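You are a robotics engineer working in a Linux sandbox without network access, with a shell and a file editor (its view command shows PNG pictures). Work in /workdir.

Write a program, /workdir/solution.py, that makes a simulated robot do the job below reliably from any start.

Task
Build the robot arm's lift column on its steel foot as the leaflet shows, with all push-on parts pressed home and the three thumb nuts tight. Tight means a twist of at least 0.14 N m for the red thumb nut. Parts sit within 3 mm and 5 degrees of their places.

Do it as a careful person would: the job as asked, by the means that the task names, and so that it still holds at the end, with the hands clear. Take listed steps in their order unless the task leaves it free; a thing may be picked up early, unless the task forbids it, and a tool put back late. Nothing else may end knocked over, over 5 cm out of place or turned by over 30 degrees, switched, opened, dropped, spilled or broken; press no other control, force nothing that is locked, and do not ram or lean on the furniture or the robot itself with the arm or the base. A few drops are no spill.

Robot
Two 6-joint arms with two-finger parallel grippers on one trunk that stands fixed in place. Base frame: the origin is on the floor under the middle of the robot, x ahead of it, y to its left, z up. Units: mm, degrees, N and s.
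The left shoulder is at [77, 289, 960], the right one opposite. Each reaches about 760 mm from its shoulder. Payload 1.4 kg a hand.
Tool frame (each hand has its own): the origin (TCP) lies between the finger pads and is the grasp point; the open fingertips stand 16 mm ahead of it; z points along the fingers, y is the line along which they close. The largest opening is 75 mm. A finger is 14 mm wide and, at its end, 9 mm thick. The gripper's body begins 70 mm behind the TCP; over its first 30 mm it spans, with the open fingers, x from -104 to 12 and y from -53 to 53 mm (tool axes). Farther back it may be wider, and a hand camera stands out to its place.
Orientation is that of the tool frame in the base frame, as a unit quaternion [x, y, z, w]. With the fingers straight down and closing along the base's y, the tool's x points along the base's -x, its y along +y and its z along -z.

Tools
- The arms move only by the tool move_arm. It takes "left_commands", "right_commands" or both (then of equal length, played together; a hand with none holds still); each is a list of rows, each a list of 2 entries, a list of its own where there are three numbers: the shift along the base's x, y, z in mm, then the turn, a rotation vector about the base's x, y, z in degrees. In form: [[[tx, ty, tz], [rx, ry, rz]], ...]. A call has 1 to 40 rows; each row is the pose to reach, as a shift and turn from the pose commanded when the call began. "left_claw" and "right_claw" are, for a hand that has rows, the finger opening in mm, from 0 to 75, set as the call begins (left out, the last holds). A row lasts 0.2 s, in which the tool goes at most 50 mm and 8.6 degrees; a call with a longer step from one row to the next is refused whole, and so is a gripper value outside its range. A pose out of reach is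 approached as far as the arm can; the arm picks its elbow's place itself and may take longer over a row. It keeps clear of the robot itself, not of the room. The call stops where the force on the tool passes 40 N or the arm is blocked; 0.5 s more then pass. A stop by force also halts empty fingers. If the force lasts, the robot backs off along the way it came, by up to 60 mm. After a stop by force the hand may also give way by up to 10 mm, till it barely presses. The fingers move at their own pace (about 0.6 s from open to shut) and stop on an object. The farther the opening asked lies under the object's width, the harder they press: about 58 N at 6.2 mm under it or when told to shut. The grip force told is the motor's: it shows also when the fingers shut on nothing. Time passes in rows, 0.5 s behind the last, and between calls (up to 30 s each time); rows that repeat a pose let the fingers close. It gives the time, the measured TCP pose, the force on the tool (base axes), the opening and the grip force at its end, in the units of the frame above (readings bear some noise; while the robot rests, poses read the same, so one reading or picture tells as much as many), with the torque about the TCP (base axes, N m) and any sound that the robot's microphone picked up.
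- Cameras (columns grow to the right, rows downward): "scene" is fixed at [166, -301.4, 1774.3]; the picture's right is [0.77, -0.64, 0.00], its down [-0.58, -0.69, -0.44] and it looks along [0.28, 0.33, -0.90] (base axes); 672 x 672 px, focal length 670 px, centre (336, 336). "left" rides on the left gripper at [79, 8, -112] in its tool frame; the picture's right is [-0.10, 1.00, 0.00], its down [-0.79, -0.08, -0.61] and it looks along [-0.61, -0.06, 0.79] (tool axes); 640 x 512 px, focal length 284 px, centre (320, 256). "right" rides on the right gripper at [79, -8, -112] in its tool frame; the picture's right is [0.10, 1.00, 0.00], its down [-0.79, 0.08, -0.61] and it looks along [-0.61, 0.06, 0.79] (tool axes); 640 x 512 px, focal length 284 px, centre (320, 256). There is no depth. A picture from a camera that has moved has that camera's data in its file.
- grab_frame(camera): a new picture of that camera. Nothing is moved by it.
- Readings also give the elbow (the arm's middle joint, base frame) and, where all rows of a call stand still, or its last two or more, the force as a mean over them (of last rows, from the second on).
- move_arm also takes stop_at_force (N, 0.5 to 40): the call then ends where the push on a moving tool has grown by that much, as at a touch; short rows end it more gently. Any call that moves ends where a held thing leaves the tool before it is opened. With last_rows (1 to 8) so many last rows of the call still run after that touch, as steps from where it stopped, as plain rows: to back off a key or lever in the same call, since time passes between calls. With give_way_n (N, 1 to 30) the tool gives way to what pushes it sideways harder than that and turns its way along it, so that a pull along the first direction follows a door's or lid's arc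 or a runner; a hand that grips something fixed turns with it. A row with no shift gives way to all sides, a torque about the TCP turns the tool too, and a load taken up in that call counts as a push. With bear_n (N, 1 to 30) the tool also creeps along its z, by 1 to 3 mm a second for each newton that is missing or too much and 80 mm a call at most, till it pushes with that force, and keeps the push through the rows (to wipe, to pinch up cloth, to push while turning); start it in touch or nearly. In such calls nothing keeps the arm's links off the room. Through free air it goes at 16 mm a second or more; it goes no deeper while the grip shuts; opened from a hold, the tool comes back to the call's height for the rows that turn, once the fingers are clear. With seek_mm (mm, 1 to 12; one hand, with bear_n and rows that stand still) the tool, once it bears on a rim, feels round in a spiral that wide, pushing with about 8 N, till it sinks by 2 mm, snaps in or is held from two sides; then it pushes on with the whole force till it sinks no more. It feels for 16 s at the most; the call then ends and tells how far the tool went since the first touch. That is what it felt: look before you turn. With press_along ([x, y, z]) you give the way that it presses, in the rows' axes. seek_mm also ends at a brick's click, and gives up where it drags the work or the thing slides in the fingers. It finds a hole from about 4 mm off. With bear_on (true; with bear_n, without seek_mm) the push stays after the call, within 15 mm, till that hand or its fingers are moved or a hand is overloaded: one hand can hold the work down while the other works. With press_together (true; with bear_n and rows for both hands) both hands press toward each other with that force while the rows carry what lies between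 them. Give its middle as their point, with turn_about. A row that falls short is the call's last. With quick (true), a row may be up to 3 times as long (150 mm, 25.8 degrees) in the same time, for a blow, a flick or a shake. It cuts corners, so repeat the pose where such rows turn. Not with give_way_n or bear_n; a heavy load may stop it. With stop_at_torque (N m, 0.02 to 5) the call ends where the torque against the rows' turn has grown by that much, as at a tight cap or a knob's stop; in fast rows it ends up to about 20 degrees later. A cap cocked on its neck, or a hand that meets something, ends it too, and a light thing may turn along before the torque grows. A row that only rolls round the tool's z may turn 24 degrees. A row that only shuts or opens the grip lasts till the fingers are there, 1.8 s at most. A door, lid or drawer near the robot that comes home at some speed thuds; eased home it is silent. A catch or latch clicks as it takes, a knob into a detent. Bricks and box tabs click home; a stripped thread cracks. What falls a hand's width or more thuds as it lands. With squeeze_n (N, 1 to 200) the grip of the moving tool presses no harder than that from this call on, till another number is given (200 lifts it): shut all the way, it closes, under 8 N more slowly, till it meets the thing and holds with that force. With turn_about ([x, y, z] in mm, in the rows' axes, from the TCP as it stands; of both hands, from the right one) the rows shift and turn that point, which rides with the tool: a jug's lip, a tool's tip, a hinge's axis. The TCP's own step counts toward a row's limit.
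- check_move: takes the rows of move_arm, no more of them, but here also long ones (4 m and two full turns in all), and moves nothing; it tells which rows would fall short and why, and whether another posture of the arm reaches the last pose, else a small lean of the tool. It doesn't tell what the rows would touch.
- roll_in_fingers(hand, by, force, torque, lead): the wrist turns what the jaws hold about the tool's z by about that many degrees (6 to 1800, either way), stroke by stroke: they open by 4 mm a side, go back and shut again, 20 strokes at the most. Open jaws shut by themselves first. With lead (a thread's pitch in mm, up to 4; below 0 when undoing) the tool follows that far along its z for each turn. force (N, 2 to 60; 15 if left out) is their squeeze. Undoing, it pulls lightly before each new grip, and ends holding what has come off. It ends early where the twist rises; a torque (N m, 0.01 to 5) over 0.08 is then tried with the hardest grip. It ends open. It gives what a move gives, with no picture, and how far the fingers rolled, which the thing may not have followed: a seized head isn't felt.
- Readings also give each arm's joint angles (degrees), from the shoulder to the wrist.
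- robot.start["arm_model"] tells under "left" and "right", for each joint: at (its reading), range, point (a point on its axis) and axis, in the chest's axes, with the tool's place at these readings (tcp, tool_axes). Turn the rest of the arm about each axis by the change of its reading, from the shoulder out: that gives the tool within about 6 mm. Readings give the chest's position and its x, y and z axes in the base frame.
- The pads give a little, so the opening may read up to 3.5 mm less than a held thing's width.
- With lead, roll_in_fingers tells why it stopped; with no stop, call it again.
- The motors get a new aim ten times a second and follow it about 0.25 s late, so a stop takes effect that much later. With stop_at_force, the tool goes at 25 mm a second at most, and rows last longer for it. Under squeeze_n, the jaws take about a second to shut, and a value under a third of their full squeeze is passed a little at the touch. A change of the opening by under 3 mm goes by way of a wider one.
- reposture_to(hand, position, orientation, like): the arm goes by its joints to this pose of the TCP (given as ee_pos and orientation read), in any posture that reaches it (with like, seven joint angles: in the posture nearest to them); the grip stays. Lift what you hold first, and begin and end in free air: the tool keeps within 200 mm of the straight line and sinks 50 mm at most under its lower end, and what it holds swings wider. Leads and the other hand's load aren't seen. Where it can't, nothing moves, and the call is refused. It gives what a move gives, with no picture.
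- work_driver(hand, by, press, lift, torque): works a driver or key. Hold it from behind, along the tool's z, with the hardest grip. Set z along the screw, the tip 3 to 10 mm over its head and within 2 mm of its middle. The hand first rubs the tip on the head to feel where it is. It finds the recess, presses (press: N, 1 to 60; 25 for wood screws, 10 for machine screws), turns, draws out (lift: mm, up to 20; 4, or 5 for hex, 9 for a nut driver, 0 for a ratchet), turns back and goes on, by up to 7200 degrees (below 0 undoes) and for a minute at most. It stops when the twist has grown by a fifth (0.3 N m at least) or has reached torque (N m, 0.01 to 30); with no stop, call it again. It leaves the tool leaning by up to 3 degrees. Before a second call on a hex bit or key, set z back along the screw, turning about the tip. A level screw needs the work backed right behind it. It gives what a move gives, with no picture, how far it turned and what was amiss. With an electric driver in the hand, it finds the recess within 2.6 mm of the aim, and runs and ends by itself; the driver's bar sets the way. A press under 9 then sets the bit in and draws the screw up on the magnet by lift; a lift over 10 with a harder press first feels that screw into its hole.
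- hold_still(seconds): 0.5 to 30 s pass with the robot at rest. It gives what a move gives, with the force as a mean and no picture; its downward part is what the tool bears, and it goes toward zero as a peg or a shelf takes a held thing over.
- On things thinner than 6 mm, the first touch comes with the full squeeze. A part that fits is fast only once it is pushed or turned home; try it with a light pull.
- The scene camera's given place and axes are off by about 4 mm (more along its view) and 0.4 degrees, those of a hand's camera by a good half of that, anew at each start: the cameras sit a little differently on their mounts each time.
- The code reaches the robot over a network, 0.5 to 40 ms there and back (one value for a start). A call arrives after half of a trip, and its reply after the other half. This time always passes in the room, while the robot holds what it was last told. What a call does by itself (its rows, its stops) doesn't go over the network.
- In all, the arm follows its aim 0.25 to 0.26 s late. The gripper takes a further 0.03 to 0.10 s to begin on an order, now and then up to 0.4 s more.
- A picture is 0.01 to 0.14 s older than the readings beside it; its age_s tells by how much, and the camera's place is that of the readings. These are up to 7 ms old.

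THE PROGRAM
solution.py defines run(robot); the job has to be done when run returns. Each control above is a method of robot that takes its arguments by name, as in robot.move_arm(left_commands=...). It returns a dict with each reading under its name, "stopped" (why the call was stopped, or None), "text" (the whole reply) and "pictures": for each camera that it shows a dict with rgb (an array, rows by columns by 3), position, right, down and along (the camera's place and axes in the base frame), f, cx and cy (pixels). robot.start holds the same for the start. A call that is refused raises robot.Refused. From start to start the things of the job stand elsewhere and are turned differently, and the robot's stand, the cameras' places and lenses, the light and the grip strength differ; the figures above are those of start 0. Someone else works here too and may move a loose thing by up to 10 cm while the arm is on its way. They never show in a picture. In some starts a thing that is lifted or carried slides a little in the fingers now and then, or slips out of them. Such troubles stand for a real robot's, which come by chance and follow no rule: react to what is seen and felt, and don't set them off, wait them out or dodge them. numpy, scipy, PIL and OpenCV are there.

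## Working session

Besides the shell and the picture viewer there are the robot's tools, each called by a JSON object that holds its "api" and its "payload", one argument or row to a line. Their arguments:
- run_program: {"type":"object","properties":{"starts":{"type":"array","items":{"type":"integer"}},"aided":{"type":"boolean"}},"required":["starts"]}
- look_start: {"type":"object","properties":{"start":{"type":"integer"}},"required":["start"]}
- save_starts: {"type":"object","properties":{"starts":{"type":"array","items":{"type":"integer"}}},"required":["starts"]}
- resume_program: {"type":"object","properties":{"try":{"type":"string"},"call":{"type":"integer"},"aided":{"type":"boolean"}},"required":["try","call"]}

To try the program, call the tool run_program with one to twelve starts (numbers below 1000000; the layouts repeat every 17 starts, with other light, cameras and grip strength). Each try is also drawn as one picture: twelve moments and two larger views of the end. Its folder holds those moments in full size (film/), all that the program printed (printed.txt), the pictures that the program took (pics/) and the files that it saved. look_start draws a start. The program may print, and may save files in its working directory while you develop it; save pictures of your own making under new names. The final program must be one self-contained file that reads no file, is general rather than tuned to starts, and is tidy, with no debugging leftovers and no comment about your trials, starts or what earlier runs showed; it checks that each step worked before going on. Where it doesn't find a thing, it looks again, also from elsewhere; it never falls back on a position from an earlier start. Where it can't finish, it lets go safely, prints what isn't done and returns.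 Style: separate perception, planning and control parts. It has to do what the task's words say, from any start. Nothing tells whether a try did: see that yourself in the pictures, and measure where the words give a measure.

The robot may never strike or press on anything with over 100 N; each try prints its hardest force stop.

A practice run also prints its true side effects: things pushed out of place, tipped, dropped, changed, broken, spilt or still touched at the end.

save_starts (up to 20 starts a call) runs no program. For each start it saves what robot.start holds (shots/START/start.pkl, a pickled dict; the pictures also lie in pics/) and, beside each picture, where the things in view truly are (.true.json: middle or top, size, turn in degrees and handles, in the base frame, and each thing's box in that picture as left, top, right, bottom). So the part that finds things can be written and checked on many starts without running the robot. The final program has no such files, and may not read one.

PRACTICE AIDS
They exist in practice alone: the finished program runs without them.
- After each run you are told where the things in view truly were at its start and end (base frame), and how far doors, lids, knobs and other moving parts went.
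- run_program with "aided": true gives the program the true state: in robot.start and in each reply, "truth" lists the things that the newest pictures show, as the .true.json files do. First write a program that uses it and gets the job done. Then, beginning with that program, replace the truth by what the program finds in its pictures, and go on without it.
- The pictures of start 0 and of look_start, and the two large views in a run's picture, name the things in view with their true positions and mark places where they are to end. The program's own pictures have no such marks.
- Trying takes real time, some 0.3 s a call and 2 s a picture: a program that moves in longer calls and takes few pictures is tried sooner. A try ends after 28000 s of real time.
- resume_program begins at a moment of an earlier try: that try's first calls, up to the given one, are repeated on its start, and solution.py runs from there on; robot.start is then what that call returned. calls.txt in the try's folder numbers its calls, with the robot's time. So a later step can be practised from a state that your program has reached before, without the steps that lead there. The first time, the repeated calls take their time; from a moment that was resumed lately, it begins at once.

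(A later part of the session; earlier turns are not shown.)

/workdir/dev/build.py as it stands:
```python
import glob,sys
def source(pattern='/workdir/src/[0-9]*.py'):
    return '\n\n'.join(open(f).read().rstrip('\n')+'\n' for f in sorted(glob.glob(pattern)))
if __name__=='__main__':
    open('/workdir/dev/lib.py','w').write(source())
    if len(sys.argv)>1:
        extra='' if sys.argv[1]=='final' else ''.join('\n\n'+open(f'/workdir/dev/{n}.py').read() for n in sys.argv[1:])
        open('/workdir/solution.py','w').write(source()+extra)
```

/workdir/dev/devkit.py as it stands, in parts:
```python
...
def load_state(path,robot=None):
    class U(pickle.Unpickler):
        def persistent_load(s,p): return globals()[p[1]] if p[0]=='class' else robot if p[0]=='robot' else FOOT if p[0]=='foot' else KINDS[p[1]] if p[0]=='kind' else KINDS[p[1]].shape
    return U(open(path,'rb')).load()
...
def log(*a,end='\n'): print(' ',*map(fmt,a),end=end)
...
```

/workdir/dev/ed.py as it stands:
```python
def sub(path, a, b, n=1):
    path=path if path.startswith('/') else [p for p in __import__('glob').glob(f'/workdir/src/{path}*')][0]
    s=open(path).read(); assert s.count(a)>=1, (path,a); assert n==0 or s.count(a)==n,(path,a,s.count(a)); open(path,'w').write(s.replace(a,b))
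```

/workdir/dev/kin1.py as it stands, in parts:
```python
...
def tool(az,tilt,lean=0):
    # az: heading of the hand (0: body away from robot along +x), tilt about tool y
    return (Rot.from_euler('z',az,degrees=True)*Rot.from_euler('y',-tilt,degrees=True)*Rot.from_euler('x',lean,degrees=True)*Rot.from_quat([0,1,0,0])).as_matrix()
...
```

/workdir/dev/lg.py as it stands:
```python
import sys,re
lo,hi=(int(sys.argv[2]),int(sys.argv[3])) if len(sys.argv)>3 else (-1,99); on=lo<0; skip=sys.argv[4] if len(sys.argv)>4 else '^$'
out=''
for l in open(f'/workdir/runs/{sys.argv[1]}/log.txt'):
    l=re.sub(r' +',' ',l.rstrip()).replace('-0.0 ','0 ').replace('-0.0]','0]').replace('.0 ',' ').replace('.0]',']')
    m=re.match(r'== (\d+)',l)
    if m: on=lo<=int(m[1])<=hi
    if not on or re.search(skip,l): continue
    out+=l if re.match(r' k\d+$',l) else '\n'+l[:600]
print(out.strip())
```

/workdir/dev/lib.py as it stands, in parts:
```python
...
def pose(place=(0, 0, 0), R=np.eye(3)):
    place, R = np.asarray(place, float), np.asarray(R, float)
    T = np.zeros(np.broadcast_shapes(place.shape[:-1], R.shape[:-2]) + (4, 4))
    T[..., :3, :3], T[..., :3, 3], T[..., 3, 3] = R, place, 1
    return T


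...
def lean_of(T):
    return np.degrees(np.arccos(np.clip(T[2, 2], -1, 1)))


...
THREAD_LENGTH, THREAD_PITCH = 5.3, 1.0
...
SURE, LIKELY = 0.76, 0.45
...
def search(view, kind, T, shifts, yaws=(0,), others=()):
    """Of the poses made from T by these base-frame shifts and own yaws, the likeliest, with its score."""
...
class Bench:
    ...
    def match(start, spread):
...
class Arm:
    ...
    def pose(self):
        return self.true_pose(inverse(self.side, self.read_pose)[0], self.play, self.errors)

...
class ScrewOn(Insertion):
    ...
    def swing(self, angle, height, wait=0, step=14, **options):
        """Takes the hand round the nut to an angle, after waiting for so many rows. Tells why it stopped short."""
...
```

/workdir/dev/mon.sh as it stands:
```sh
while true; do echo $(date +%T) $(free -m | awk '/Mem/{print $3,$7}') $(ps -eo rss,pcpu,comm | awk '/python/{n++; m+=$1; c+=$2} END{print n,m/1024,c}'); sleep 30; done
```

{"api": "run_program", "payload": {
  "starts": [60,56,52,53,58,62],
  "aided": true
}}

```text
start 60: the program ran to its end; ended at 342 s after 158 calls; force stops 0; side effects: none; picture: runs/027_start60/film.png
truly, at the start (base frame, mm): column foot middle [353.0, 175.0, 838.0], turned -89.0 degrees; stepper motor middle [503.0, 236.0, 772.0], turned -97.0 degrees; orange carriage middle [286.0, 376.0, 751.0], turned -110.0 degrees; blue micro servo middle [291.0, 52.0, 758.0], turned -130.0 degrees; white top plate middle [456.0, 364.0, 749.0], turned -100.0 degrees; red-sealed ball bearing middle [482.0, 168.0, 746.0], turned -2.0 degrees; black bump stop middle [253.0, -90.0, 750.0], turned 172.0 degrees; flanged rod bearing middle [617.0, -100.0, 760.0], turned 57.0 degrees; black bump stop middle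 [384.0, -150.0, 750.0], turned -87.0 degrees; flanged rod bearing middle [397.0, 36.0, 760.0], turned 45.0 degrees; black bump stop middle [310.0, -107.0, 750.0], turned 37.0 degrees; flanged rod bearing middle [240.0, 172.0, 760.0], turned -175.0 degrees; blue shaft coupler middle [432.0, -55.0, 754.0], turned -87.0 degrees; threaded spindle middle [493.0, 105.0, 815.0], turned -90.0 degrees; limit switch module middle [235.0, 123.0, 755.0], turned 144.0 degrees; yellow pinion middle [520.0, -110.0, 749.0], turned 176.0 degrees
truly, at the end (base frame, mm): column foot middle [352.0, 169.0, 838.0], turned -88.0 degrees; stepper motor middle [503.0, 236.0, 772.0], turned -97.0 degrees; orange carriage middle [286.0, 376.0, 751.0], turned -110.0 degrees; blue micro servo middle [291.0, 52.0, 758.0], turned -130.0 degrees; white top plate middle [376.0, 169.0, 924.0], turned -88.0 degrees; red-sealed ball bearing middle [347.0, 168.0, 931.0], turned -100.0 degrees; black bump stop middle [253.0, -90.0, 750.0], turned 172.0 degrees; flanged rod bearing middle [617.0, -100.0, 760.0], turned 57.0 degrees; black bump stop middle [384.0, -150.0, 750.0], turned -87.0 degrees; flanged rod bearing middle [397.0, 36.0, 760.0], turned 45.0 degrees; black bump stop middle [310.0, -107.0, 750.0], turned 37.0 degrees; flanged rod bearing middle [240.0, 172.0, 760.0], turned -175.0 degrees; blue shaft coupler middle [432.0, -55.0, 754.0], turned -87.0 degrees; threaded spindle middle [493.0, 105.0, 815.0], turned -90.0 degrees; limit switch module middle [235.0, 123.0, 755.0], turned 144.0 degrees; yellow pinion middle [520.0, -110.0, 749.0], turned 176.0 degrees

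start 56: the program ran to its end; ended at 355 s after 154 calls; force stops 0; side effects: none; picture: runs/027_start56/film.png
truly, at the start (base frame, mm): column foot middle [378.0, -66.0, 838.0], turned 93.0 degrees; stepper motor middle [418.0, -281.0, 772.0], turned 159.0 degrees; orange carriage middle [347.0, 179.0, 751.0], turned 109.0 degrees; blue micro servo middle [487.0, -245.0, 758.0], turned -156.0 degrees; white top plate middle [519.0, 185.0, 749.0], turned -90.0 degrees; red-sealed ball bearing middle [468.0, -194.0, 746.0], turned -81.0 degrees; black bump stop middle [357.0, -355.0, 750.0], turned -6.0 degrees; flanged rod bearing middle [367.0, 52.0, 760.0], turned 176.0 degrees; black bump stop middle [547.0, -197.0, 750.0], turned 130.0 degrees; flanged rod bearing middle [550.0, -343.0, 760.0], turned -108.0 degrees; black bump stop middle [283.0, -368.0, 750.0], turned 167.0 degrees; flanged rod bearing middle [466.0, -343.0, 760.0], turned 85.0 degrees; blue shaft coupler middle [298.0, -241.0, 754.0], turned 13.0 degrees; threaded spindle middle [543.0, -95.0, 815.0], turned -90.0 degrees; limit switch module middle [357.0, -283.0, 755.0], turned 83.0 degrees; yellow pinion middle [519.0, -292.0, 749.0], turned 58.0 degrees
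truly, at the end (base frame, mm): column foot middle [379.0, -70.0, 838.0], turned 93.0 degrees; stepper motor middle [418.0, -281.0, 772.0], turned 159.0 degrees; orange carriage middle [347.0, 179.0, 751.0], turned 109.0 degrees; blue micro servo middle [487.0, -245.0, 758.0], turned -156.0 degrees; white top plate middle [354.0, -73.0, 924.0], turned 93.0 degrees; red-sealed ball bearing middle [383.0, -71.0, 931.0], turned -57.0 degrees; black bump stop middle [357.0, -355.0, 750.0], turned -6.0 degrees; flanged rod bearing middle [367.0, 52.0, 760.0], turned 176.0 degrees; black bump stop middle [547.0, -197.0, 750.0], turned 130.0 degrees; flanged rod bearing middle [550.0, -343.0, 760.0], turned -108.0 degrees; black bump stop middle [283.0, -368.0, 750.0], turned 167.0 degrees; flanged rod bearing middle [466.0, -343.0, 760.0], turned 85.0 degrees; blue shaft coupler middle [298.0, -241.0, 754.0], turned 13.0 degrees; threaded spindle middle [543.0, -95.0, 815.0], turned -90.0 degrees; limit switch module middle [357.0, -283.0, 755.0], turned 83.0 degrees; yellow pinion middle [519.0, -292.0, 749.0], turned 58.0 degrees

start 52: the program ran to its end; ended at 326 s after 163 calls; force stops 0; side effects: none; picture: runs/027_start52/film.png
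truly, at the start (base frame, mm): column foot middle [352.0, -16.0, 838.0], turned -87.0 degrees; stepper motor middle [503.0, 81.0, 772.0], turned -90.0 degrees; orange carriage middle [316.0, 212.0, 751.0], turned 165.0 degrees; blue micro servo middle [446.0, -291.0, 758.0], turned 83.0 degrees; white top plate middle [481.0, 240.0, 749.0], turned -90.0 degrees; red-sealed ball bearing middle [438.0, -201.0, 746.0], turned 16.0 degrees; black bump stop middle [499.0, -261.0, 750.0], turned -119.0 degrees; flanged rod bearing middle [331.0, -187.0, 760.0], turned 14.0 degrees; black bump stop middle [235.0, 86.0, 750.0], turned 79.0 degrees; flanged rod bearing middle [312.0, -305.0, 760.0], turned -38.0 degrees; black bump stop middle [439.0, -148.0, 750.0], turned 143.0 degrees; flanged rod bearing middle [243.0, -297.0, 760.0], turned 5.0 degrees; blue shaft coupler middle [257.0, -243.0, 754.0], turned -141.0 degrees; threaded spindle middle [493.0, -45.0, 815.0], turned -90.0 degrees; limit switch module middle [239.0, -64.0, 755.0], turned 16.0 degrees; yellow pinion middle [504.0, -204.0, 749.0], turned 81.0 degrees
truly, at the end (base frame, mm): column foot middle [353.0, -16.0, 838.0], turned -87.0 degrees; stepper motor middle [503.0, 81.0, 772.0], turned -90.0 degrees; orange carriage middle [316.0, 212.0, 751.0], turned 165.0 degrees; blue micro servo middle [446.0, -291.0, 758.0], turned 83.0 degrees; white top plate middle [378.0, -14.0, 924.0], turned -87.0 degrees; red-sealed ball bearing middle [349.0, -15.0, 931.0], turned 4.0 degrees; black bump stop middle [499.0, -261.0, 750.0], turned -119.0 degrees; flanged rod bearing middle [331.0, -187.0, 760.0], turned 14.0 degrees; black bump stop middle [235.0, 86.0, 750.0], turned 79.0 degrees; flanged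 rod bearing middle [312.0, -305.0, 760.0], turned -38.0 degrees; black bump stop middle [439.0, -148.0, 750.0], turned 143.0 degrees; flanged rod bearing middle [243.0, -297.0, 760.0], turned 5.0 degrees; blue shaft coupler middle [257.0, -243.0, 754.0], turned -141.0 degrees; threaded spindle middle [493.0, -45.0, 815.0], turned -90.0 degrees; limit switch module middle [239.0, -64.0, 755.0], turned 16.0 degrees; yellow pinion middle [504.0, -204.0, 749.0], turned 81.0 degrees

start 53: the program ran to its end; ended at 350 s after 177 calls; force stops 0; side effects: none; picture: runs/027_start53/film.png
truly, at the start (base frame, mm): column foot middle [507.0, 10.0, 838.0], turned -87.0 degrees; stepper motor middle [486.0, 155.0, 772.0], turned 140.0 degrees; orange carriage middle [449.0, 295.0, 751.0], turned 95.0 degrees; blue micro servo middle [551.0, -181.0, 758.0], turned 171.0 degrees; white top plate middle [599.0, 243.0, 749.0], turned -81.0 degrees; red-sealed ball bearing middle [395.0, 56.0, 746.0], turned -62.0 degrees; black bump stop middle [391.0, 170.0, 750.0], turned -98.0 degrees; flanged rod bearing middle [595.0, -122.0, 760.0], turned -180.0 degrees; black bump stop middle [476.0, -159.0, 750.0], turned -55.0 degrees; flanged rod bearing middle [685.0, -246.0, 760.0], turned 136.0 degrees; black bump stop middle [395.0, -253.0, 750.0], turned -73.0 degrees; flanged rod bearing middle [516.0, -230.0, 760.0], turned -5.0 degrees; blue shaft coupler middle [524.0, -123.0, 754.0], turned 38.0 degrees; threaded spindle middle [643.0, -45.0, 815.0], turned -90.0 degrees; limit switch module middle [719.0, -301.0, 755.0], turned 12.0 degrees; yellow pinion middle [575.0, -242.0, 749.0], turned 180.0 degrees
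truly, at the end (base frame, mm): column foot middle [507.0, 10.0, 838.0], turned -87.0 degrees; stepper motor middle [486.0, 155.0, 772.0], turned 140.0 degrees; orange carriage middle [449.0, 295.0, 751.0], turned 95.0 degrees; blue micro servo middle [551.0, -181.0, 758.0], turned 171.0 degrees; white top plate middle [532.0, 11.0, 924.0], turned -87.0 degrees; red-sealed ball bearing middle [503.0, 10.0, 931.0], turned -79.0 degrees; black bump stop middle [391.0, 170.0, 750.0], turned -98.0 degrees; flanged rod bearing middle [595.0, -122.0, 760.0], turned -180.0 degrees; black bump stop middle [476.0, -159.0, 750.0], turned -55.0 degrees; flanged rod bearing middle [685.0, -246.0, 760.0], turned 136.0 degrees; black bump stop middle [395.0, -253.0, 750.0], turned -73.0 degrees; flanged rod bearing middle [516.0, -230.0, 760.0], turned -5.0 degrees; blue shaft coupler middle [524.0, -123.0, 754.0], turned 38.0 degrees; threaded spindle middle [643.0, -45.0, 815.0], turned -90.0 degrees; limit switch module middle [719.0, -301.0, 755.0], turned 12.0 degrees; yellow pinion middle [575.0, -242.0, 749.0], turned 180.0 degrees

start 58: the program ran to its end; ended at 232 s after 93 calls; force stops 0; side effects: none; picture: runs/027_start58/film.png
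truly, at the start (base frame, mm): column foot middle [467.0, 21.0, 838.0], turned -94.0 degrees; stepper motor middle [597.0, 87.0, 772.0], turned 73.0 degrees; orange carriage middle [373.0, 237.0, 751.0], turned 132.0 degrees; blue micro servo middle [453.0, -122.0, 758.0], turned -34.0 degrees; white top plate middle [555.0, 277.0, 749.0], turned 96.0 degrees; red-sealed ball bearing middle [438.0, -240.0, 746.0], turned -13.0 degrees; black bump stop middle [436.0, -316.0, 750.0], turned -158.0 degrees; flanged rod bearing middle [568.0, -247.0, 760.0], turned 61.0 degrees; black bump stop middle [338.0, -97.0, 750.0], turned 66.0 degrees; flanged rod bearing middle [388.0, -242.0, 760.0], turned 51.0 degrees; black bump stop middle [345.0, 16.0, 750.0], turned -137.0 degrees; flanged rod bearing middle [565.0, -147.0, 760.0], turned -108.0 degrees; blue shaft coupler middle [510.0, -245.0, 754.0], turned -106.0 degrees; threaded spindle middle [593.0, -45.0, 815.0], turned -90.0 degrees; limit switch module middle [355.0, 66.0, 755.0], turned -51.0 degrees; yellow pinion middle [514.0, -113.0, 749.0], turned -55.0 degrees
truly, at the end (base frame, mm): column foot middle [467.0, 21.0, 838.0], turned -94.0 degrees; stepper motor middle [597.0, 87.0, 772.0], turned 73.0 degrees; orange carriage middle [373.0, 237.0, 751.0], turned 132.0 degrees; blue micro servo middle [453.0, -122.0, 758.0], turned -34.0 degrees; white top plate middle [555.0, 277.0, 749.0], turned 96.0 degrees; red-sealed ball bearing middle [438.0, -240.0, 746.0], turned -13.0 degrees; black bump stop middle [436.0, -316.0, 750.0], turned -158.0 degrees; flanged rod bearing middle [568.0, -247.0, 760.0], turned 61.0 degrees; black bump stop middle [338.0, -97.0, 750.0], turned 66.0 degrees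; flanged rod bearing middle [388.0, -242.0, 760.0], turned 51.0 degrees; black bump stop middle [345.0, 16.0, 750.0], turned -137.0 degrees; flanged rod bearing middle [565.0, -147.0, 760.0], turned -108.0 degrees; blue shaft coupler middle [510.0, -245.0, 754.0], turned -106.0 degrees; threaded spindle middle [593.0, -45.0, 815.0], turned -90.0 degrees; limit switch module middle [355.0, 66.0, 755.0], turned -51.0 degrees; yellow pinion middle [514.0, -113.0, 749.0], turned -55.0 degrees

start 62: the program ran to its end; ended at 421 s after 200 calls; force stops 0; side effects: none; picture: runs/027_start62/film.png
truly, at the start (base frame, mm): column foot middle [348.0, 39.0, 838.0], turned 12.0 degrees; stepper motor middle [498.0, 67.0, 772.0], turned -71.0 degrees; orange carriage middle [277.0, 264.0, 751.0], turned 52.0 degrees; blue micro servo middle [663.0, -196.0, 758.0], turned 74.0 degrees; white top plate middle [474.0, 252.0, 749.0], turned -95.0 degrees; red-sealed ball bearing middle [317.0, -156.0, 746.0], turned -158.0 degrees; black bump stop middle [402.0, -260.0, 750.0], turned 167.0 degrees; flanged rod bearing middle [215.0, 97.0, 760.0], turned -171.0 degrees; black bump stop middle [232.0, -119.0, 750.0], turned 149.0 degrees; flanged rod bearing middle [485.0, -80.0, 760.0], turned 123.0 degrees; black bump stop middle [528.0, -140.0, 750.0], turned 85.0 degrees; flanged rod bearing middle [320.0, -216.0, 760.0], turned -57.0 degrees; blue shaft coupler middle [467.0, -169.0, 754.0], turned -40.0 degrees; threaded spindle middle [493.0, 5.0, 815.0], turned -90.0 degrees; limit switch module middle [247.0, -195.0, 755.0], turned -41.0 degrees; yellow pinion middle [579.0, -148.0, 749.0], turned -172.0 degrees
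truly, at the end (base frame, mm): column foot middle [348.0, 39.0, 838.0], turned 12.0 degrees; stepper motor middle [350.0, 30.0, 780.0], turned 12.0 degrees; orange carriage middle [277.0, 264.0, 751.0], turned 52.0 degrees; blue micro servo middle [663.0, -196.0, 758.0], turned 74.0 degrees; white top plate middle [343.0, 63.0, 924.0], turned 12.0 degrees; red-sealed ball bearing middle [349.0, 34.0, 931.0], turned -147.0 degrees; black bump stop middle [402.0, -260.0, 750.0], turned 167.0 degrees; flanged rod bearing middle [215.0, 97.0, 760.0], turned -171.0 degrees; black bump stop middle [232.0, -119.0, 750.0], turned 149.0 degrees; flanged rod bearing middle [485.0, -80.0, 760.0], turned 123.0 degrees; black bump stop middle [528.0, -140.0, 750.0], turned 85.0 degrees; flanged rod bearing middle [320.0, -216.0, 760.0], turned -57.0 degrees; blue shaft coupler middle [467.0, -169.0, 754.0], turned -40.0 degrees; threaded spindle middle [493.0, 5.0, 815.0], turned -90.0 degrees; limit switch module middle [247.0, -195.0, 755.0], turned -41.0 degrees; yellow pinion middle [579.0, -148.0, 749.0], turned -172.0 degrees
```

```bash
cd /workdir; for r in runs/027*; do echo "## $r"; grep -E "ERR|TROUBLE|seen at|tap at|pull|centre|torque|FOOT|^  foot|^== 99" $r/log.txt | sed -E 's/.*(tap at|seen at)/  \1/' | cut -c1-130; done; cat runs/027_start58/log.txt | cut -c1-200
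```

```text
## runs/027_start52
  seen at -0.11 0.69  truth ([1.3 -0.0],[0.0 14.0],0,0)
  foot 0.65 528 [-0.4 1.0 -0.4 0.1 0.2 0.3] ([352.0 -16.0 838.0],-87.0,0)
  tap at 0.7 c91 d [-0.2 -1.1] F [-0.9 -0.5 13.7] w 13.1  
  seen at 0.40 0.83  truth ([1.7 -0.1],[0.0 8.0],0,0)
  foot 0.71 480 [-0.4 -2.7 -1.6 -0.3 0.3 0.3] ([352.0 -16.0 838.0],-87.0,0)
  pull 8.1 5.8 0.93 ([352.0 -16.0 839.0],-87.0,1)
  anchor (0.67) [-0.7 -2.9 0.6]  centre [-3.3 -1.7 1.7] ([353.0 -16.0 838.0],-87.0,0)
  anchor (0.70) [-0.9 -2.5 0.1]  centre [1.0 0.1 0.1] ([353.0 -16.0 838.0],-87.0,0)
  anchor (0.68) [-1.3 -2.9 0.8]  centre [-1.5 -1.0 1.1] ([353.0 -16.0 838.0],-87.0,0)
  anchor (0.70) [-1.2 -1.8 0.1]  centre [0.3 1.2 -0.8] ([353.0 -16.0 838.0],-87.0,0)
  seen at 0.11 0.92  truth ()
  foot 0.78 947 [-1.0 -0.8 -1.4 -0.5 0.1 0.3] ([353.0 -16.0 838.0],-87.0,0)
== 99 end call 163 t 325.9
## runs/027_start53
  seen at 0.03 0.69  truth ([1.3 -0.0],[0.0 14.0],0,0)
  foot 0.55 470 [0.4 0.0 -0.4 -0.2 0.1 0.1] ([507.0 10.0 838.0],-87.0,0)
  tap at -1.0 c91 d [-0.9 -0.2] F [2.5 1.1 13.9] w 12.6  
  seen at 0.12 0.79  truth ([1.8 0.9],[0.0 8.0],0,0)
  foot 0.63 578 [-0.2 -0.9 -0.0 -0.5 0.2 -0.1] ([507.0 10.0 838.0],-87.0,0)
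  pull 12.3 12.8 0.84 ([507.0 10.0 838.0],-87.0,0)
  pull 6.4 5.6 0.84 ([507.0 10.0 838.0],-87.0,0)
  anchor (0.57) [-1.4 1.3 0.4]  centre [1.0 1.0 2.5] ([507.0 10.0 838.0],-87.0,0)
  anchor (0.59) [-1.3 0.7 0.0]  centre [0.2 1.0 -0.5] ([507.0 10.0 838.0],-87.0,0)
  anchor (0.59) [-1.4 1.0 0.2]  centre [-0.7 -0.2 0.2] ([507.0 10.0 838.0],-87.0,0)
  anchor (0.57) [-2.2 0.2 0.2]  centre [0.9 0.2 0.3] ([507.0 10.0 838.0],-87.0,0)
  swing -12 z 0.0 [1.1 2.2 0.4] [-3.3 1.9 -0.1] -0.04 20.2 (left hand): the torque 
  seen at 0.18 0.86  truth ()
  foot 0.63 954 [0.3 0.1 0.0 -0.2 0.1 -0.1] ([507.0 10.0 838.0],-87.0,0)
== 99 end call 177 t 350.4
## runs/027_start56
  seen at 0.30 0.61  truth ([-0.2 0.1],[0.0 14.0],1,0)
  foot 0.75 1061 [-1.3 2.2 -1.0 0.2 -0.1 -0.1] ([378.0 -66.0 838.0],93.0,0)
  tap at -0.2 c83 d [-0.1 -0.9] F [-0.7 -0.2 11.3] w 12.5  
  seen at 0.19 0.85  truth ([-1.2 1.1],[0.0 8.0],0,0)
  foot 0.74 505 [-1.2 1.5 -1.6 0.2 -0.0 0.1] ([378.0 -66.0 838.0],93.0,0)
  pull 8.8 5.5 0.88 ([379.0 -68.0 840.0],94.0,1)
  anchor (0.81) [-0.1 3.5 0.9]  centre [1.0 3.6 -0.1] ([379.0 -70.0 838.0],94.0,0)
  anchor (0.80) [-0.1 3.5 0.7]  centre [-0.8 -0.7 0.3] ([379.0 -70.0 838.0],94.0,0)
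  anchor (0.81) [0.2 3.7 0.5]  centre [1.2 0.1 -0.3] ([379.0 -70.0 838.0],94.0,0)
  anchor (0.73) [-0.2 3.1 -0.8]  centre [-1.3 -1.0 -1.6] ([379.0 -70.0 838.0],93.0,0)
  seen at 0.07 0.92  truth ()
  foot 0.77 654 [-3.9 1.2 -0.3 0.2 -0.1 0.2] ([379.0 -70.0 838.0],93.0,0)
  foot 0.75 1094 [-3.5 -0.5 0.5 -0.1 -0.2 0.0] ([379.0 -70.0 838.0],93.0,0)
  FOOT MOVED [-3.7 0.4 0.0 0.0 0.0 0.1]
== 99 end call 154 t 354.9
## runs/027_start58
ERR Failure('it is out of reach') run:2341>fit_part:2194 t 232.3
## runs/027_start60
  seen at 0.20 0.75  truth ([0.4 -1.0],[0.0 14.0],0,0)
  foot 0.79 866 [0.7 -0.4 -0.3 0.0 0.1 -0.2] ([353.0 175.0 838.0],-89.0,0)
  tap at 0.5 c87 d [-2.3 0.9] F [-2.4 0.7 9.3] w 12.9  
  seen at 0.18 0.84  truth ([0.9 -1.0],[0.0 8.0],0,0)
  foot 0.78 1286 [0.4 -0.2 0.3 0.1 0.1 -0.1] ([353.0 175.0 838.0],-89.0,0)
  pull 10.0 5.4 0.81 ([353.0 171.0 840.0],-88.0,1)
  anchor (0.85) [-1.2 5.5 -0.2]  centre [-0.8 4.5 -1.2] ([353.0 169.0 838.0],-88.0,0)
  anchor (0.85) [-1.2 5.4 0.2]  centre [-0.9 0.8 0.6] ([353.0 169.0 838.0],-88.0,0)
  anchor (0.84) [-1.4 5.5 0.2]  centre [0.2 0.3 -1.1] ([353.0 169.0 838.0],-88.0,0)
  anchor (0.86) [-1.4 5.7 0.2]  centre [0.0 -0.7 1.3] ([353.0 169.0 838.0],-88.0,0)
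  seen at -0.15 0.89  truth ()
  foot 0.76 1368 [6.4 -1.1 -0.1 0.0 0.1 1.0] ([352.0 169.0 838.0],-88.0,0)
  foot 0.84 1170 [7.4 -2.4 -0.2 0.1 -0.3 1.2] ([352.0 169.0 838.0],-88.0,0)
  FOOT MOVED [6.9 -1.7 0.0 0.0 0.0 1.1]
== 99 end call 158 t 341.7
## runs/027_start62
  seen at -0.24 0.57  truth ([0.1 -0.7],[0.0 60.0],0,0)
  foot 0.76 1068 [1.7 -1.9 2.5 -0.0 0.8 0.0] ([348.0 39.0 838.0],12.0,0)
  seen at 0.06 0.59  truth ([0.1 0.5],[0.0 14.0],0,0)
  foot 0.79 1015 [-1.0 -2.0 0.3 -0.2 0.8 -0.3] ([348.0 39.0 838.0],12.0,0)
  tap at 0.1 c122 d [-0.7 1.6] F [-1.8 0.8 15.9] w 13.1  
  seen at 0.14 0.85  truth ([-0.1 -0.1],[0.0 8.0],0,0)
  foot 0.67 865 [-0.5 -0.5 -0.3 0.1 0.8 -0.3] ([348.0 39.0 838.0],12.0,0)
  pull 7.0 5.7 0.81 ([348.0 39.0 838.0],12.0,0)
  anchor (0.56) [-1.8 1.2 0.1]  centre [2.0 -0.0 -1.0] ([348.0 39.0 838.0],12.0,0)
  anchor (0.63) [-2.4 0.8 0.4]  centre [-0.4 0.4 0.1] ([348.0 39.0 838.0],12.0,0)
  anchor (0.57) [-1.6 1.6 0.2]  centre [1.6 0.2 0.0] ([348.0 39.0 838.0],12.0,0)
  anchor (0.64) [-1.9 1.8 0.2]  centre [-0.7 0.1 -0.4] ([348.0 39.0 838.0],12.0,0)
  seen at -0.05 0.91  truth ()
  foot 0.67 519 [-0.9 -1.6 0.9 -0.2 1.0 -0.3] ([348.0 39.0 838.0],12.0,0)
== 99 end call 200 t 421.3
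   19 rod  66 2 | err [1.8 2.6]
== 13 top plate (0, 0, 175) call 93 t 232.3 cpu 102
ERR Failure('it is out of reach') run:2341>fit_part:2194 t 232.3
```

```bash
cd /workdir; for s in 52 53 56 60 62; do echo "## $s"; grep -E "plan" runs/027_start$s/log.txt | tail -1 | cut -c1-100;  grep -E "swing -.* z 0.0" runs/027_start$s/log.txt | cut -c1-120; done; cd dev; python lg.py 027_start53 17 17 | sed -n 6,20p | cut -c1-220
```

```text
## 52
  plan True right merit 25.5 tilt 24 grip (0,0,4.5) 21.4 drop 0 stroke 132.0 heading 104.9 t 160.2
  swing -132 z 0.0 [-2.1 -0.4 1.8] [6.0 4.2 2.9] 0.02 20.9  
  swing -132 z 0.0 [-2.3 0.9 0.7] [-5.3 -5.9 0.5] 0.02 20.3  
  swing -100 z 0.0 [-1.8 -0.0 1.9] [0.7 2.7 2.0] -0.12 20.2  (right hand): the torq 
  swing -2 z 0.0 [-2.3 0.7 -0.4] [-3.1 -2.3 0.2] -0.04 20.2 (right hand): the torqu 
## 53
  plan True left merit 24.7 tilt 32 grip (0,0,4.5) 21.4 drop 0 stroke 120.0 heading 32.6 t 165.5
  swing -120 z 0.0 [0.9 2.4 -0.3] [-6.3 0.9 0.1] 0.03 20.7  
  swing -120 z 0.0 [0.3 1.3 0.9] [-6.7 2.4 -0.9] 0.08 20.5  
  swing -120 z 0.0 [0.6 2.4 -0.0] [-6.4 2.8 0.4] 0.07 20.6  
  swing -63 z 0.0 [0.5 1.7 0.8] [-2.0 0.9 -0.4] -0.09 21.1  (left hand): the torqu 
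  swing -12 z 0.0 [1.1 2.2 0.4] [-3.3 1.9 -0.1] -0.04 20.2 (left hand): the torque 
## 56
  plan True right merit 25.8 tilt 0 grip (0,0,4.5) 21.4 drop 0 stroke 156.0 heading 93.6 t 179.5
  swing -156 z 0.0 [2.1 -0.8 0.8] [3.5 0.6 2.5] 0.03 20.4  
  swing -156 z 0.0 [2.0 -0.8 1.7] [4.8 1.0 4.8] 0.01 20.6  
  swing -114 z 0.0 [3.1 -2.0 1.3] [-3.2 -1.3 -0.4] -0.03 20.3  (right hand): the torq 
  swing -6 z 0.0 [1.7 -1.1 0.3] [2.6 1.8 1.9] -0.05 19.8 (right hand): the torqu 
## 60
  plan True left merit 27.4 tilt 0 grip (0,0,4.5) 21.4 drop 0 stroke 156.0 heading 43.6 t 170.1
  swing -156 z 0.0 [-0.0 2.0 -0.5] [3.7 -3.6 1.5] 0.06 20.4  
  swing -156 z 0.0 [-0.4 0.8 0.1] [3.4 -2.3 3.1] 0.06 20.8  
  swing -100 z 0.0 [-1.2 1.4 -0.0] [0.3 0.5 0.5] -0.05 20.9  (left hand): the torqu 
  swing -17 z 0.0 [-0.9 -0.3 0.8] [2.4 -1.0 3.2] -0.13 20.2  (left hand): the torqu 
## 62
  plan True left merit 25.9 tilt 16 grip (0,0,4.5) 21.4 drop 0 stroke 120.0 heading 24.5 t 233.9
  swing -120 z 0.0 [0.9 -1.7 -1.5] [-3.7 2.3 -0.2] 0.07 20.6  
  swing -120 z 0.0 [1.6 -0.9 -2.0] [1.8 -1.2 2.1] 0.03 20.7  
  swing -120 z 0.0 [1.2 -0.8 -1.7] [3.4 -1.4 1.5] 0.05 20.2  
  swing -120 z 0.0 [1.4 -0.1 -2.2] [-5.1 2.4 -0.2] 0.18 20.3  
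  swing -15 z 0.0 [1.6 -0.9 -0.9] [-1.4 1.3 -0.3] -0.07 20.1  (left hand): the torqu 
  swing -19 z 0.0 [0.6 -0.7 0.7] [-1.9 0.7 0.5] -0.1 19.9  (left hand): the torqu 
 vantage 0.23 3
 anchor (0.57,0.81) [-1.5 1 -0.6] [-3.3 -0.4 -1.2] held 0.76 [-0.4 0.2 0.5 0 -0.2 0] slid 0.76 [-0.4 0.2 0.5 0 -0.2 0] k13
 off [-1.4 1.4 8.8 -0.3 -0.1 0] truth ()
 anchor (0.55,0.82) [-1.7 0.8 -0.8] [-3.5 -0.5 -1.1] held 0.77 [0 0 0 0 0.4 0] slid 0.76 [0.1 0 0 0 0.4 0] k14
 off [0.2 0.8 -2.4 0.5 0.5 0] truth ()
 3:6.5 [1 -0.8] 5.9 ; swing -120 z 2.8 [1.3 -2 3.3] [-5.5 2.5 -0.6] 0.02 19.8
 swing -120 z 12.3 [-0.8 0.7 0] [1.9 -0.2 0.9] 0.05 19.8
 anchor (0.73,0.81) [-1.7 0.3 -1] [-3.5 -0.6 -1.3] k15
 on column 12.5 [0.5 1.1 12.8 -0.1 0.5 0] 0.73 0.95 149
 pull 12.3 12.8 0.84 ([507 10 838],-87.0,0)
 swing 0 z 12.3 [-0.5 1.6 0.1] [-5.6 4.8 -2.2] -0.04 19.8
 3:4.9 [-0.2 0.2] 5.1 ; swing -120 z 2.8 [-0.6 -0.1 1.6] [-5.9 1.2 0.2] 0.05 19.7
 swing -120 z 12.3 [-0.3 0.3 -5.9] [-4.2 -0.9 -8.8] -0.01 19.7
 anchor (0.75,0.80) [-2.3 -0.6 -1.8] [-3.4 -1.2 -1.4] k16
 on column 5.3 [0.3 1.3 5.6 0.5 0 0] 0.72 0.97 152
```

```bash
cd /workdir; awk '{printf "%s%s ", $2, ($4=="grab_frame"?"P":"")} END{print ""}' runs/027_start58/calls.txt; cd dev; python - <<'E'
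from lib import *
exec(open('devkit.py').read())
class R: pass
S,n=load_state('../runs/027_start58/error.pkl',R())[:2]
for v in S.views: print(v.arm.name,v.tool[:3,3].round(),round(180-lean_of(v.tool)),len(v.sightings),end=' | ')
print([(t.kind.name,t.pose[:2,3].round(),round(t.quality,2)) for t in S.bench.loose])
E
```

```text
3.8 5.6 5.6P 8.0 8.1P 10.1 10.2P 12.2 12.2P 14.6 14.6P 18.8 22.5 22.6P 25.0 25.0P 27.1 27.1P 29.9 29.9P 32.5 32.5P 62.1 62.2P 64.3 64.4P 69.7 74.2 74.2P 76.3 76.3P 82.2 86.1 86.1P 88.4 88.4P 93.8 98.3 98.3P 102.1 102.1P 104.1 104.1P 132.6 136.7 136.8P 138.7 138.7P 144.7 149.0 149.0P 151.9 151.9P 174.0 178.0 178.0P 179.7 179.8P 181.4 181.5P 183.8 183.8P 186.2 186.2P 188.0 188.1P 191.2 191.2P 193.5 193.6P 197.7 197.7P 199.4 199.5P 203.2 207.4 207.5P 213.8 213.8P 216.8 216.8P 219.6 219.6P 222.3 222.4P 225.8 225.8P 228.0 228.0P 229.9 229.9P 232.3 232.3P 
left [ 322.  102. 1004.] 12 2 | left [ 299.  282. 1017.] 1 2 | left [463. 260. 984.] 23 4 | left [ 445.  102. 1026.] 24 3 | left [ 269.   -8. 1003.] 12 4 | right [ 327. -109. 1005.] 11 7 | right [ 300. -286. 1019.] 1 5 | right [ 464. -264.  986.] 22 8 | right [466. -53. 984.] 23 6 | right [ 274.    1. 1003.] 10 3 | right [351. -30. 893.] 32 5 | right [363.  65. 953.] 19 3 | left [366. -31. 951.] 19 4 | left [353.  62. 902.] 39 1 | right [ 437. -287.  847.] 2 8 | right [ 559. -140.  842.] 14 1 | left [342.  52. 846.] 14 5 | left [564.  92. 838.] 25 3 | left [543. 228. 843.] 14 3 | right [ 475. -300.  840.] 2 9 | right [ 557. -153.  845.] 25 6 | left [566.  89. 844.] 25 4 | left [550. 231. 843.] 14 1 | right [ 368. -278.  841.] 2 5 | right [ 511. -277.  842.] 2 5 | right [ 623. -252.  843.] 25 2 | right [ 710. -279.  851.] 45 1 | right [ 654. -198.  881.] 45 1 | right [ 556. -141.  848.] 25 7 | right [364.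 -98. 845.] 2 3 | right [ 504. -122.  863.] 8 6 | right [ 571. -118.  921.] 25 4 | right [ 579. -116.  995.] 35 2 | left [567.  95. 844.] 25 2 | left [335.  72. 842.] 2 3 | left [492. 139. 927.] 14 4 | left [601. 141. 856.] 35 1 | left [654.  94. 882.] 45 0 | left [541. 211. 841.] 2 2 | left [351. 255. 838.] 2 1 | left [500. 256. 838.] 2 4 | left [647. 290. 927.] 35 0 | [('shaft coupler', array([ 499., -247.]), np.float64(0.93)), ('spindle', array([582., -46.]), np.float64(0.87)), ('bump stop', array([327., -98.]), np.float64(0.92)), ('bump stop', array([333.,  15.]), np.float64(0.91)), ('bump stop', array([ 424., -318.]), np.float64(0.9)), ('carriage', array([367., 242.]), np.float64(0.89)), ('rod bearing', array([ 377., -243.]), np.float64(0.85)), ('rod bearing', array([ 557., -249.]), np.float64(0.79)), ('servo', array([ 441., -123.]), np.float64(0.91)), ('pinion', array([ 503., -114.]), np.float64(0.86)), ('top plate', array([573., 279.]), np.float64(0.94)), ('ball bearing', array([ 427., -241.]), np.float64(0.79)), ('thumb nut', array([585.,  28.]), np.float64(0.98)), ('thumb nut', array([ 592., -323.]), np.float64(0.94)), ('thumb nut', array([519., 147.]), np.float64(0.98)), ('hand wheel', array([ 678., -214.]), np.float64(0.95)), ('limit switch', array([343.,  66.]), np.float64(0.83)), ('stepper motor', array([582.,  88.]), np.float64(0.79)), ('rod bearing', array([ 555., -148.]), np.float64(0.66))]
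```

```bash
cd /workdir/dev; cat > /tmp/e1.py <<'E'
from ed import sub
sub('85',"""        self.swing(self.angle, THREAD_LENGTH + 7, 1, 8)
""","""        self.swing(self.angle, THREAD_LENGTH + 4.5, 1, 8)
""")
sub('85',"if self.height + (seen if sureness > LIKELY else self.height - 2) < 2 * THREAD_LENGTH + 7.5:","if (seen if sureness > LIKELY else self.height - 0.8) < THREAD_LENGTH + 2.3:")
sub('85',"self.swing(0, THREAD_LENGTH + 7)","self.swing(0, THREAD_LENGTH + 6)")
sub('85','str(cut or "")[17:40]','str(cut or "")[30:50]')
sub('85',"if self.strokes % 7 in (0, 1)[:1 + (self.strokes < 2)] or self.misses:","if self.strokes % 9 == 0 or self.misses:")
E
PYTHONPATH=. python /tmp/e1.py; python build.py devkit exp11; echo '{"steps":[0,19]}' > cfg.json; cat > ov.py <<'E'
import sys,re,glob
for r in sorted(glob.glob(f'/workdir/runs/{sys.argv[1]}*')):
    no=int(r.split('start')[-1]); print(f'\n## {no} (L{no%17})',end=' ')
    for l in open(r+'/log.txt'):
        if l.startswith('=='):
            m=re.match(r'== (\d+) .*t ([\d.]+)',l); i=int(m[1]); print(f'|{i}'+(f' t{float(m[2]):.0f}' if i in(0,99) else ''),end=' '); looks=0
        elif l.startswith('ERR'): print('\n   ',l.strip()[:200],end='\n    ')
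        elif 'missed' in l or 'FALSE' in l: print(l.strip()[:150],end=' ')
        else:
            if ' plan False' in l: print('R',end=' ')
            if m:=re.search(r'TROUBLE \w+\(.(.*).\)',l): print(f'<{m[1][:40]}>',end=' ')
            if m:=re.search(r'CUT.*w [\d.]+ (.*)',l): print(f'CUT({m[1][:30]})',end=' ')
            if 'TOUCH' in l: print('TOUCH',end=' ')
            if m:=re.search(r'FOOT MOVED (.*)',l): print('FOOT',[round(float(x)) for x in m[1].strip('[] ').split()[:2]],end=' ')
            if m:=re.search(r'pull (\S+) (\S+) (\S+)',l): print(f'p{float(m[2]):.0f}',end=' ')
            if re.search(r'swing.*(grew|torq)',l): print('T',end='')
            if m:=re.search(r'seen at (\S+) (\S+) (.*?) ?truth (.*)',l):
                t=re.match(r'\(\[(\S+) (\S+)\],\[(\S+) (\S+)\],(\S+),(\S+)\)',m[4]); o=''
                if abs(float(m[1]))>1.2 or float(m[2])<0.55: o+=f'h{float(m[1]):.1f}/{float(m[2]):.2f}'
                if m[3].strip(): o+='*' if m[3].strip()=='snap' else f'"{m[3].strip()[:30]}"'
                if t and (max(abs(float(t[1])),abs(float(t[2])))>2 or abs(float(t[3]))>1 or abs(int(t[5]))>2 or float(t[6])>2): o+=f'TRUE{m[4].strip()}'
                if o: print(o,end=' ')
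print()
E
python ov.py 027; (sh mon.sh > /dev/null 2>&1 &)
```

```text
## 52 (L1) |13 |14 |15 p6 TT|99 t326 
## 53 (L2) |13 |14 |17 p13 p6 TT|99 t350 
## 56 (L5) |13 |14 |17 p6 TTFOOT [-4, 0] |99 t355 
## 58 (L7) |13 
    ERR Failure('it is out of reach') run:2341>fit_part:2194 t 232.3
    
## 60 (L9) |13 |14 |16 p5 TTFOOT [7, -2] |99 t342 
## 62 (L11) |0 t64 R |13 |14 |16 p6 TT|99 t421 
```

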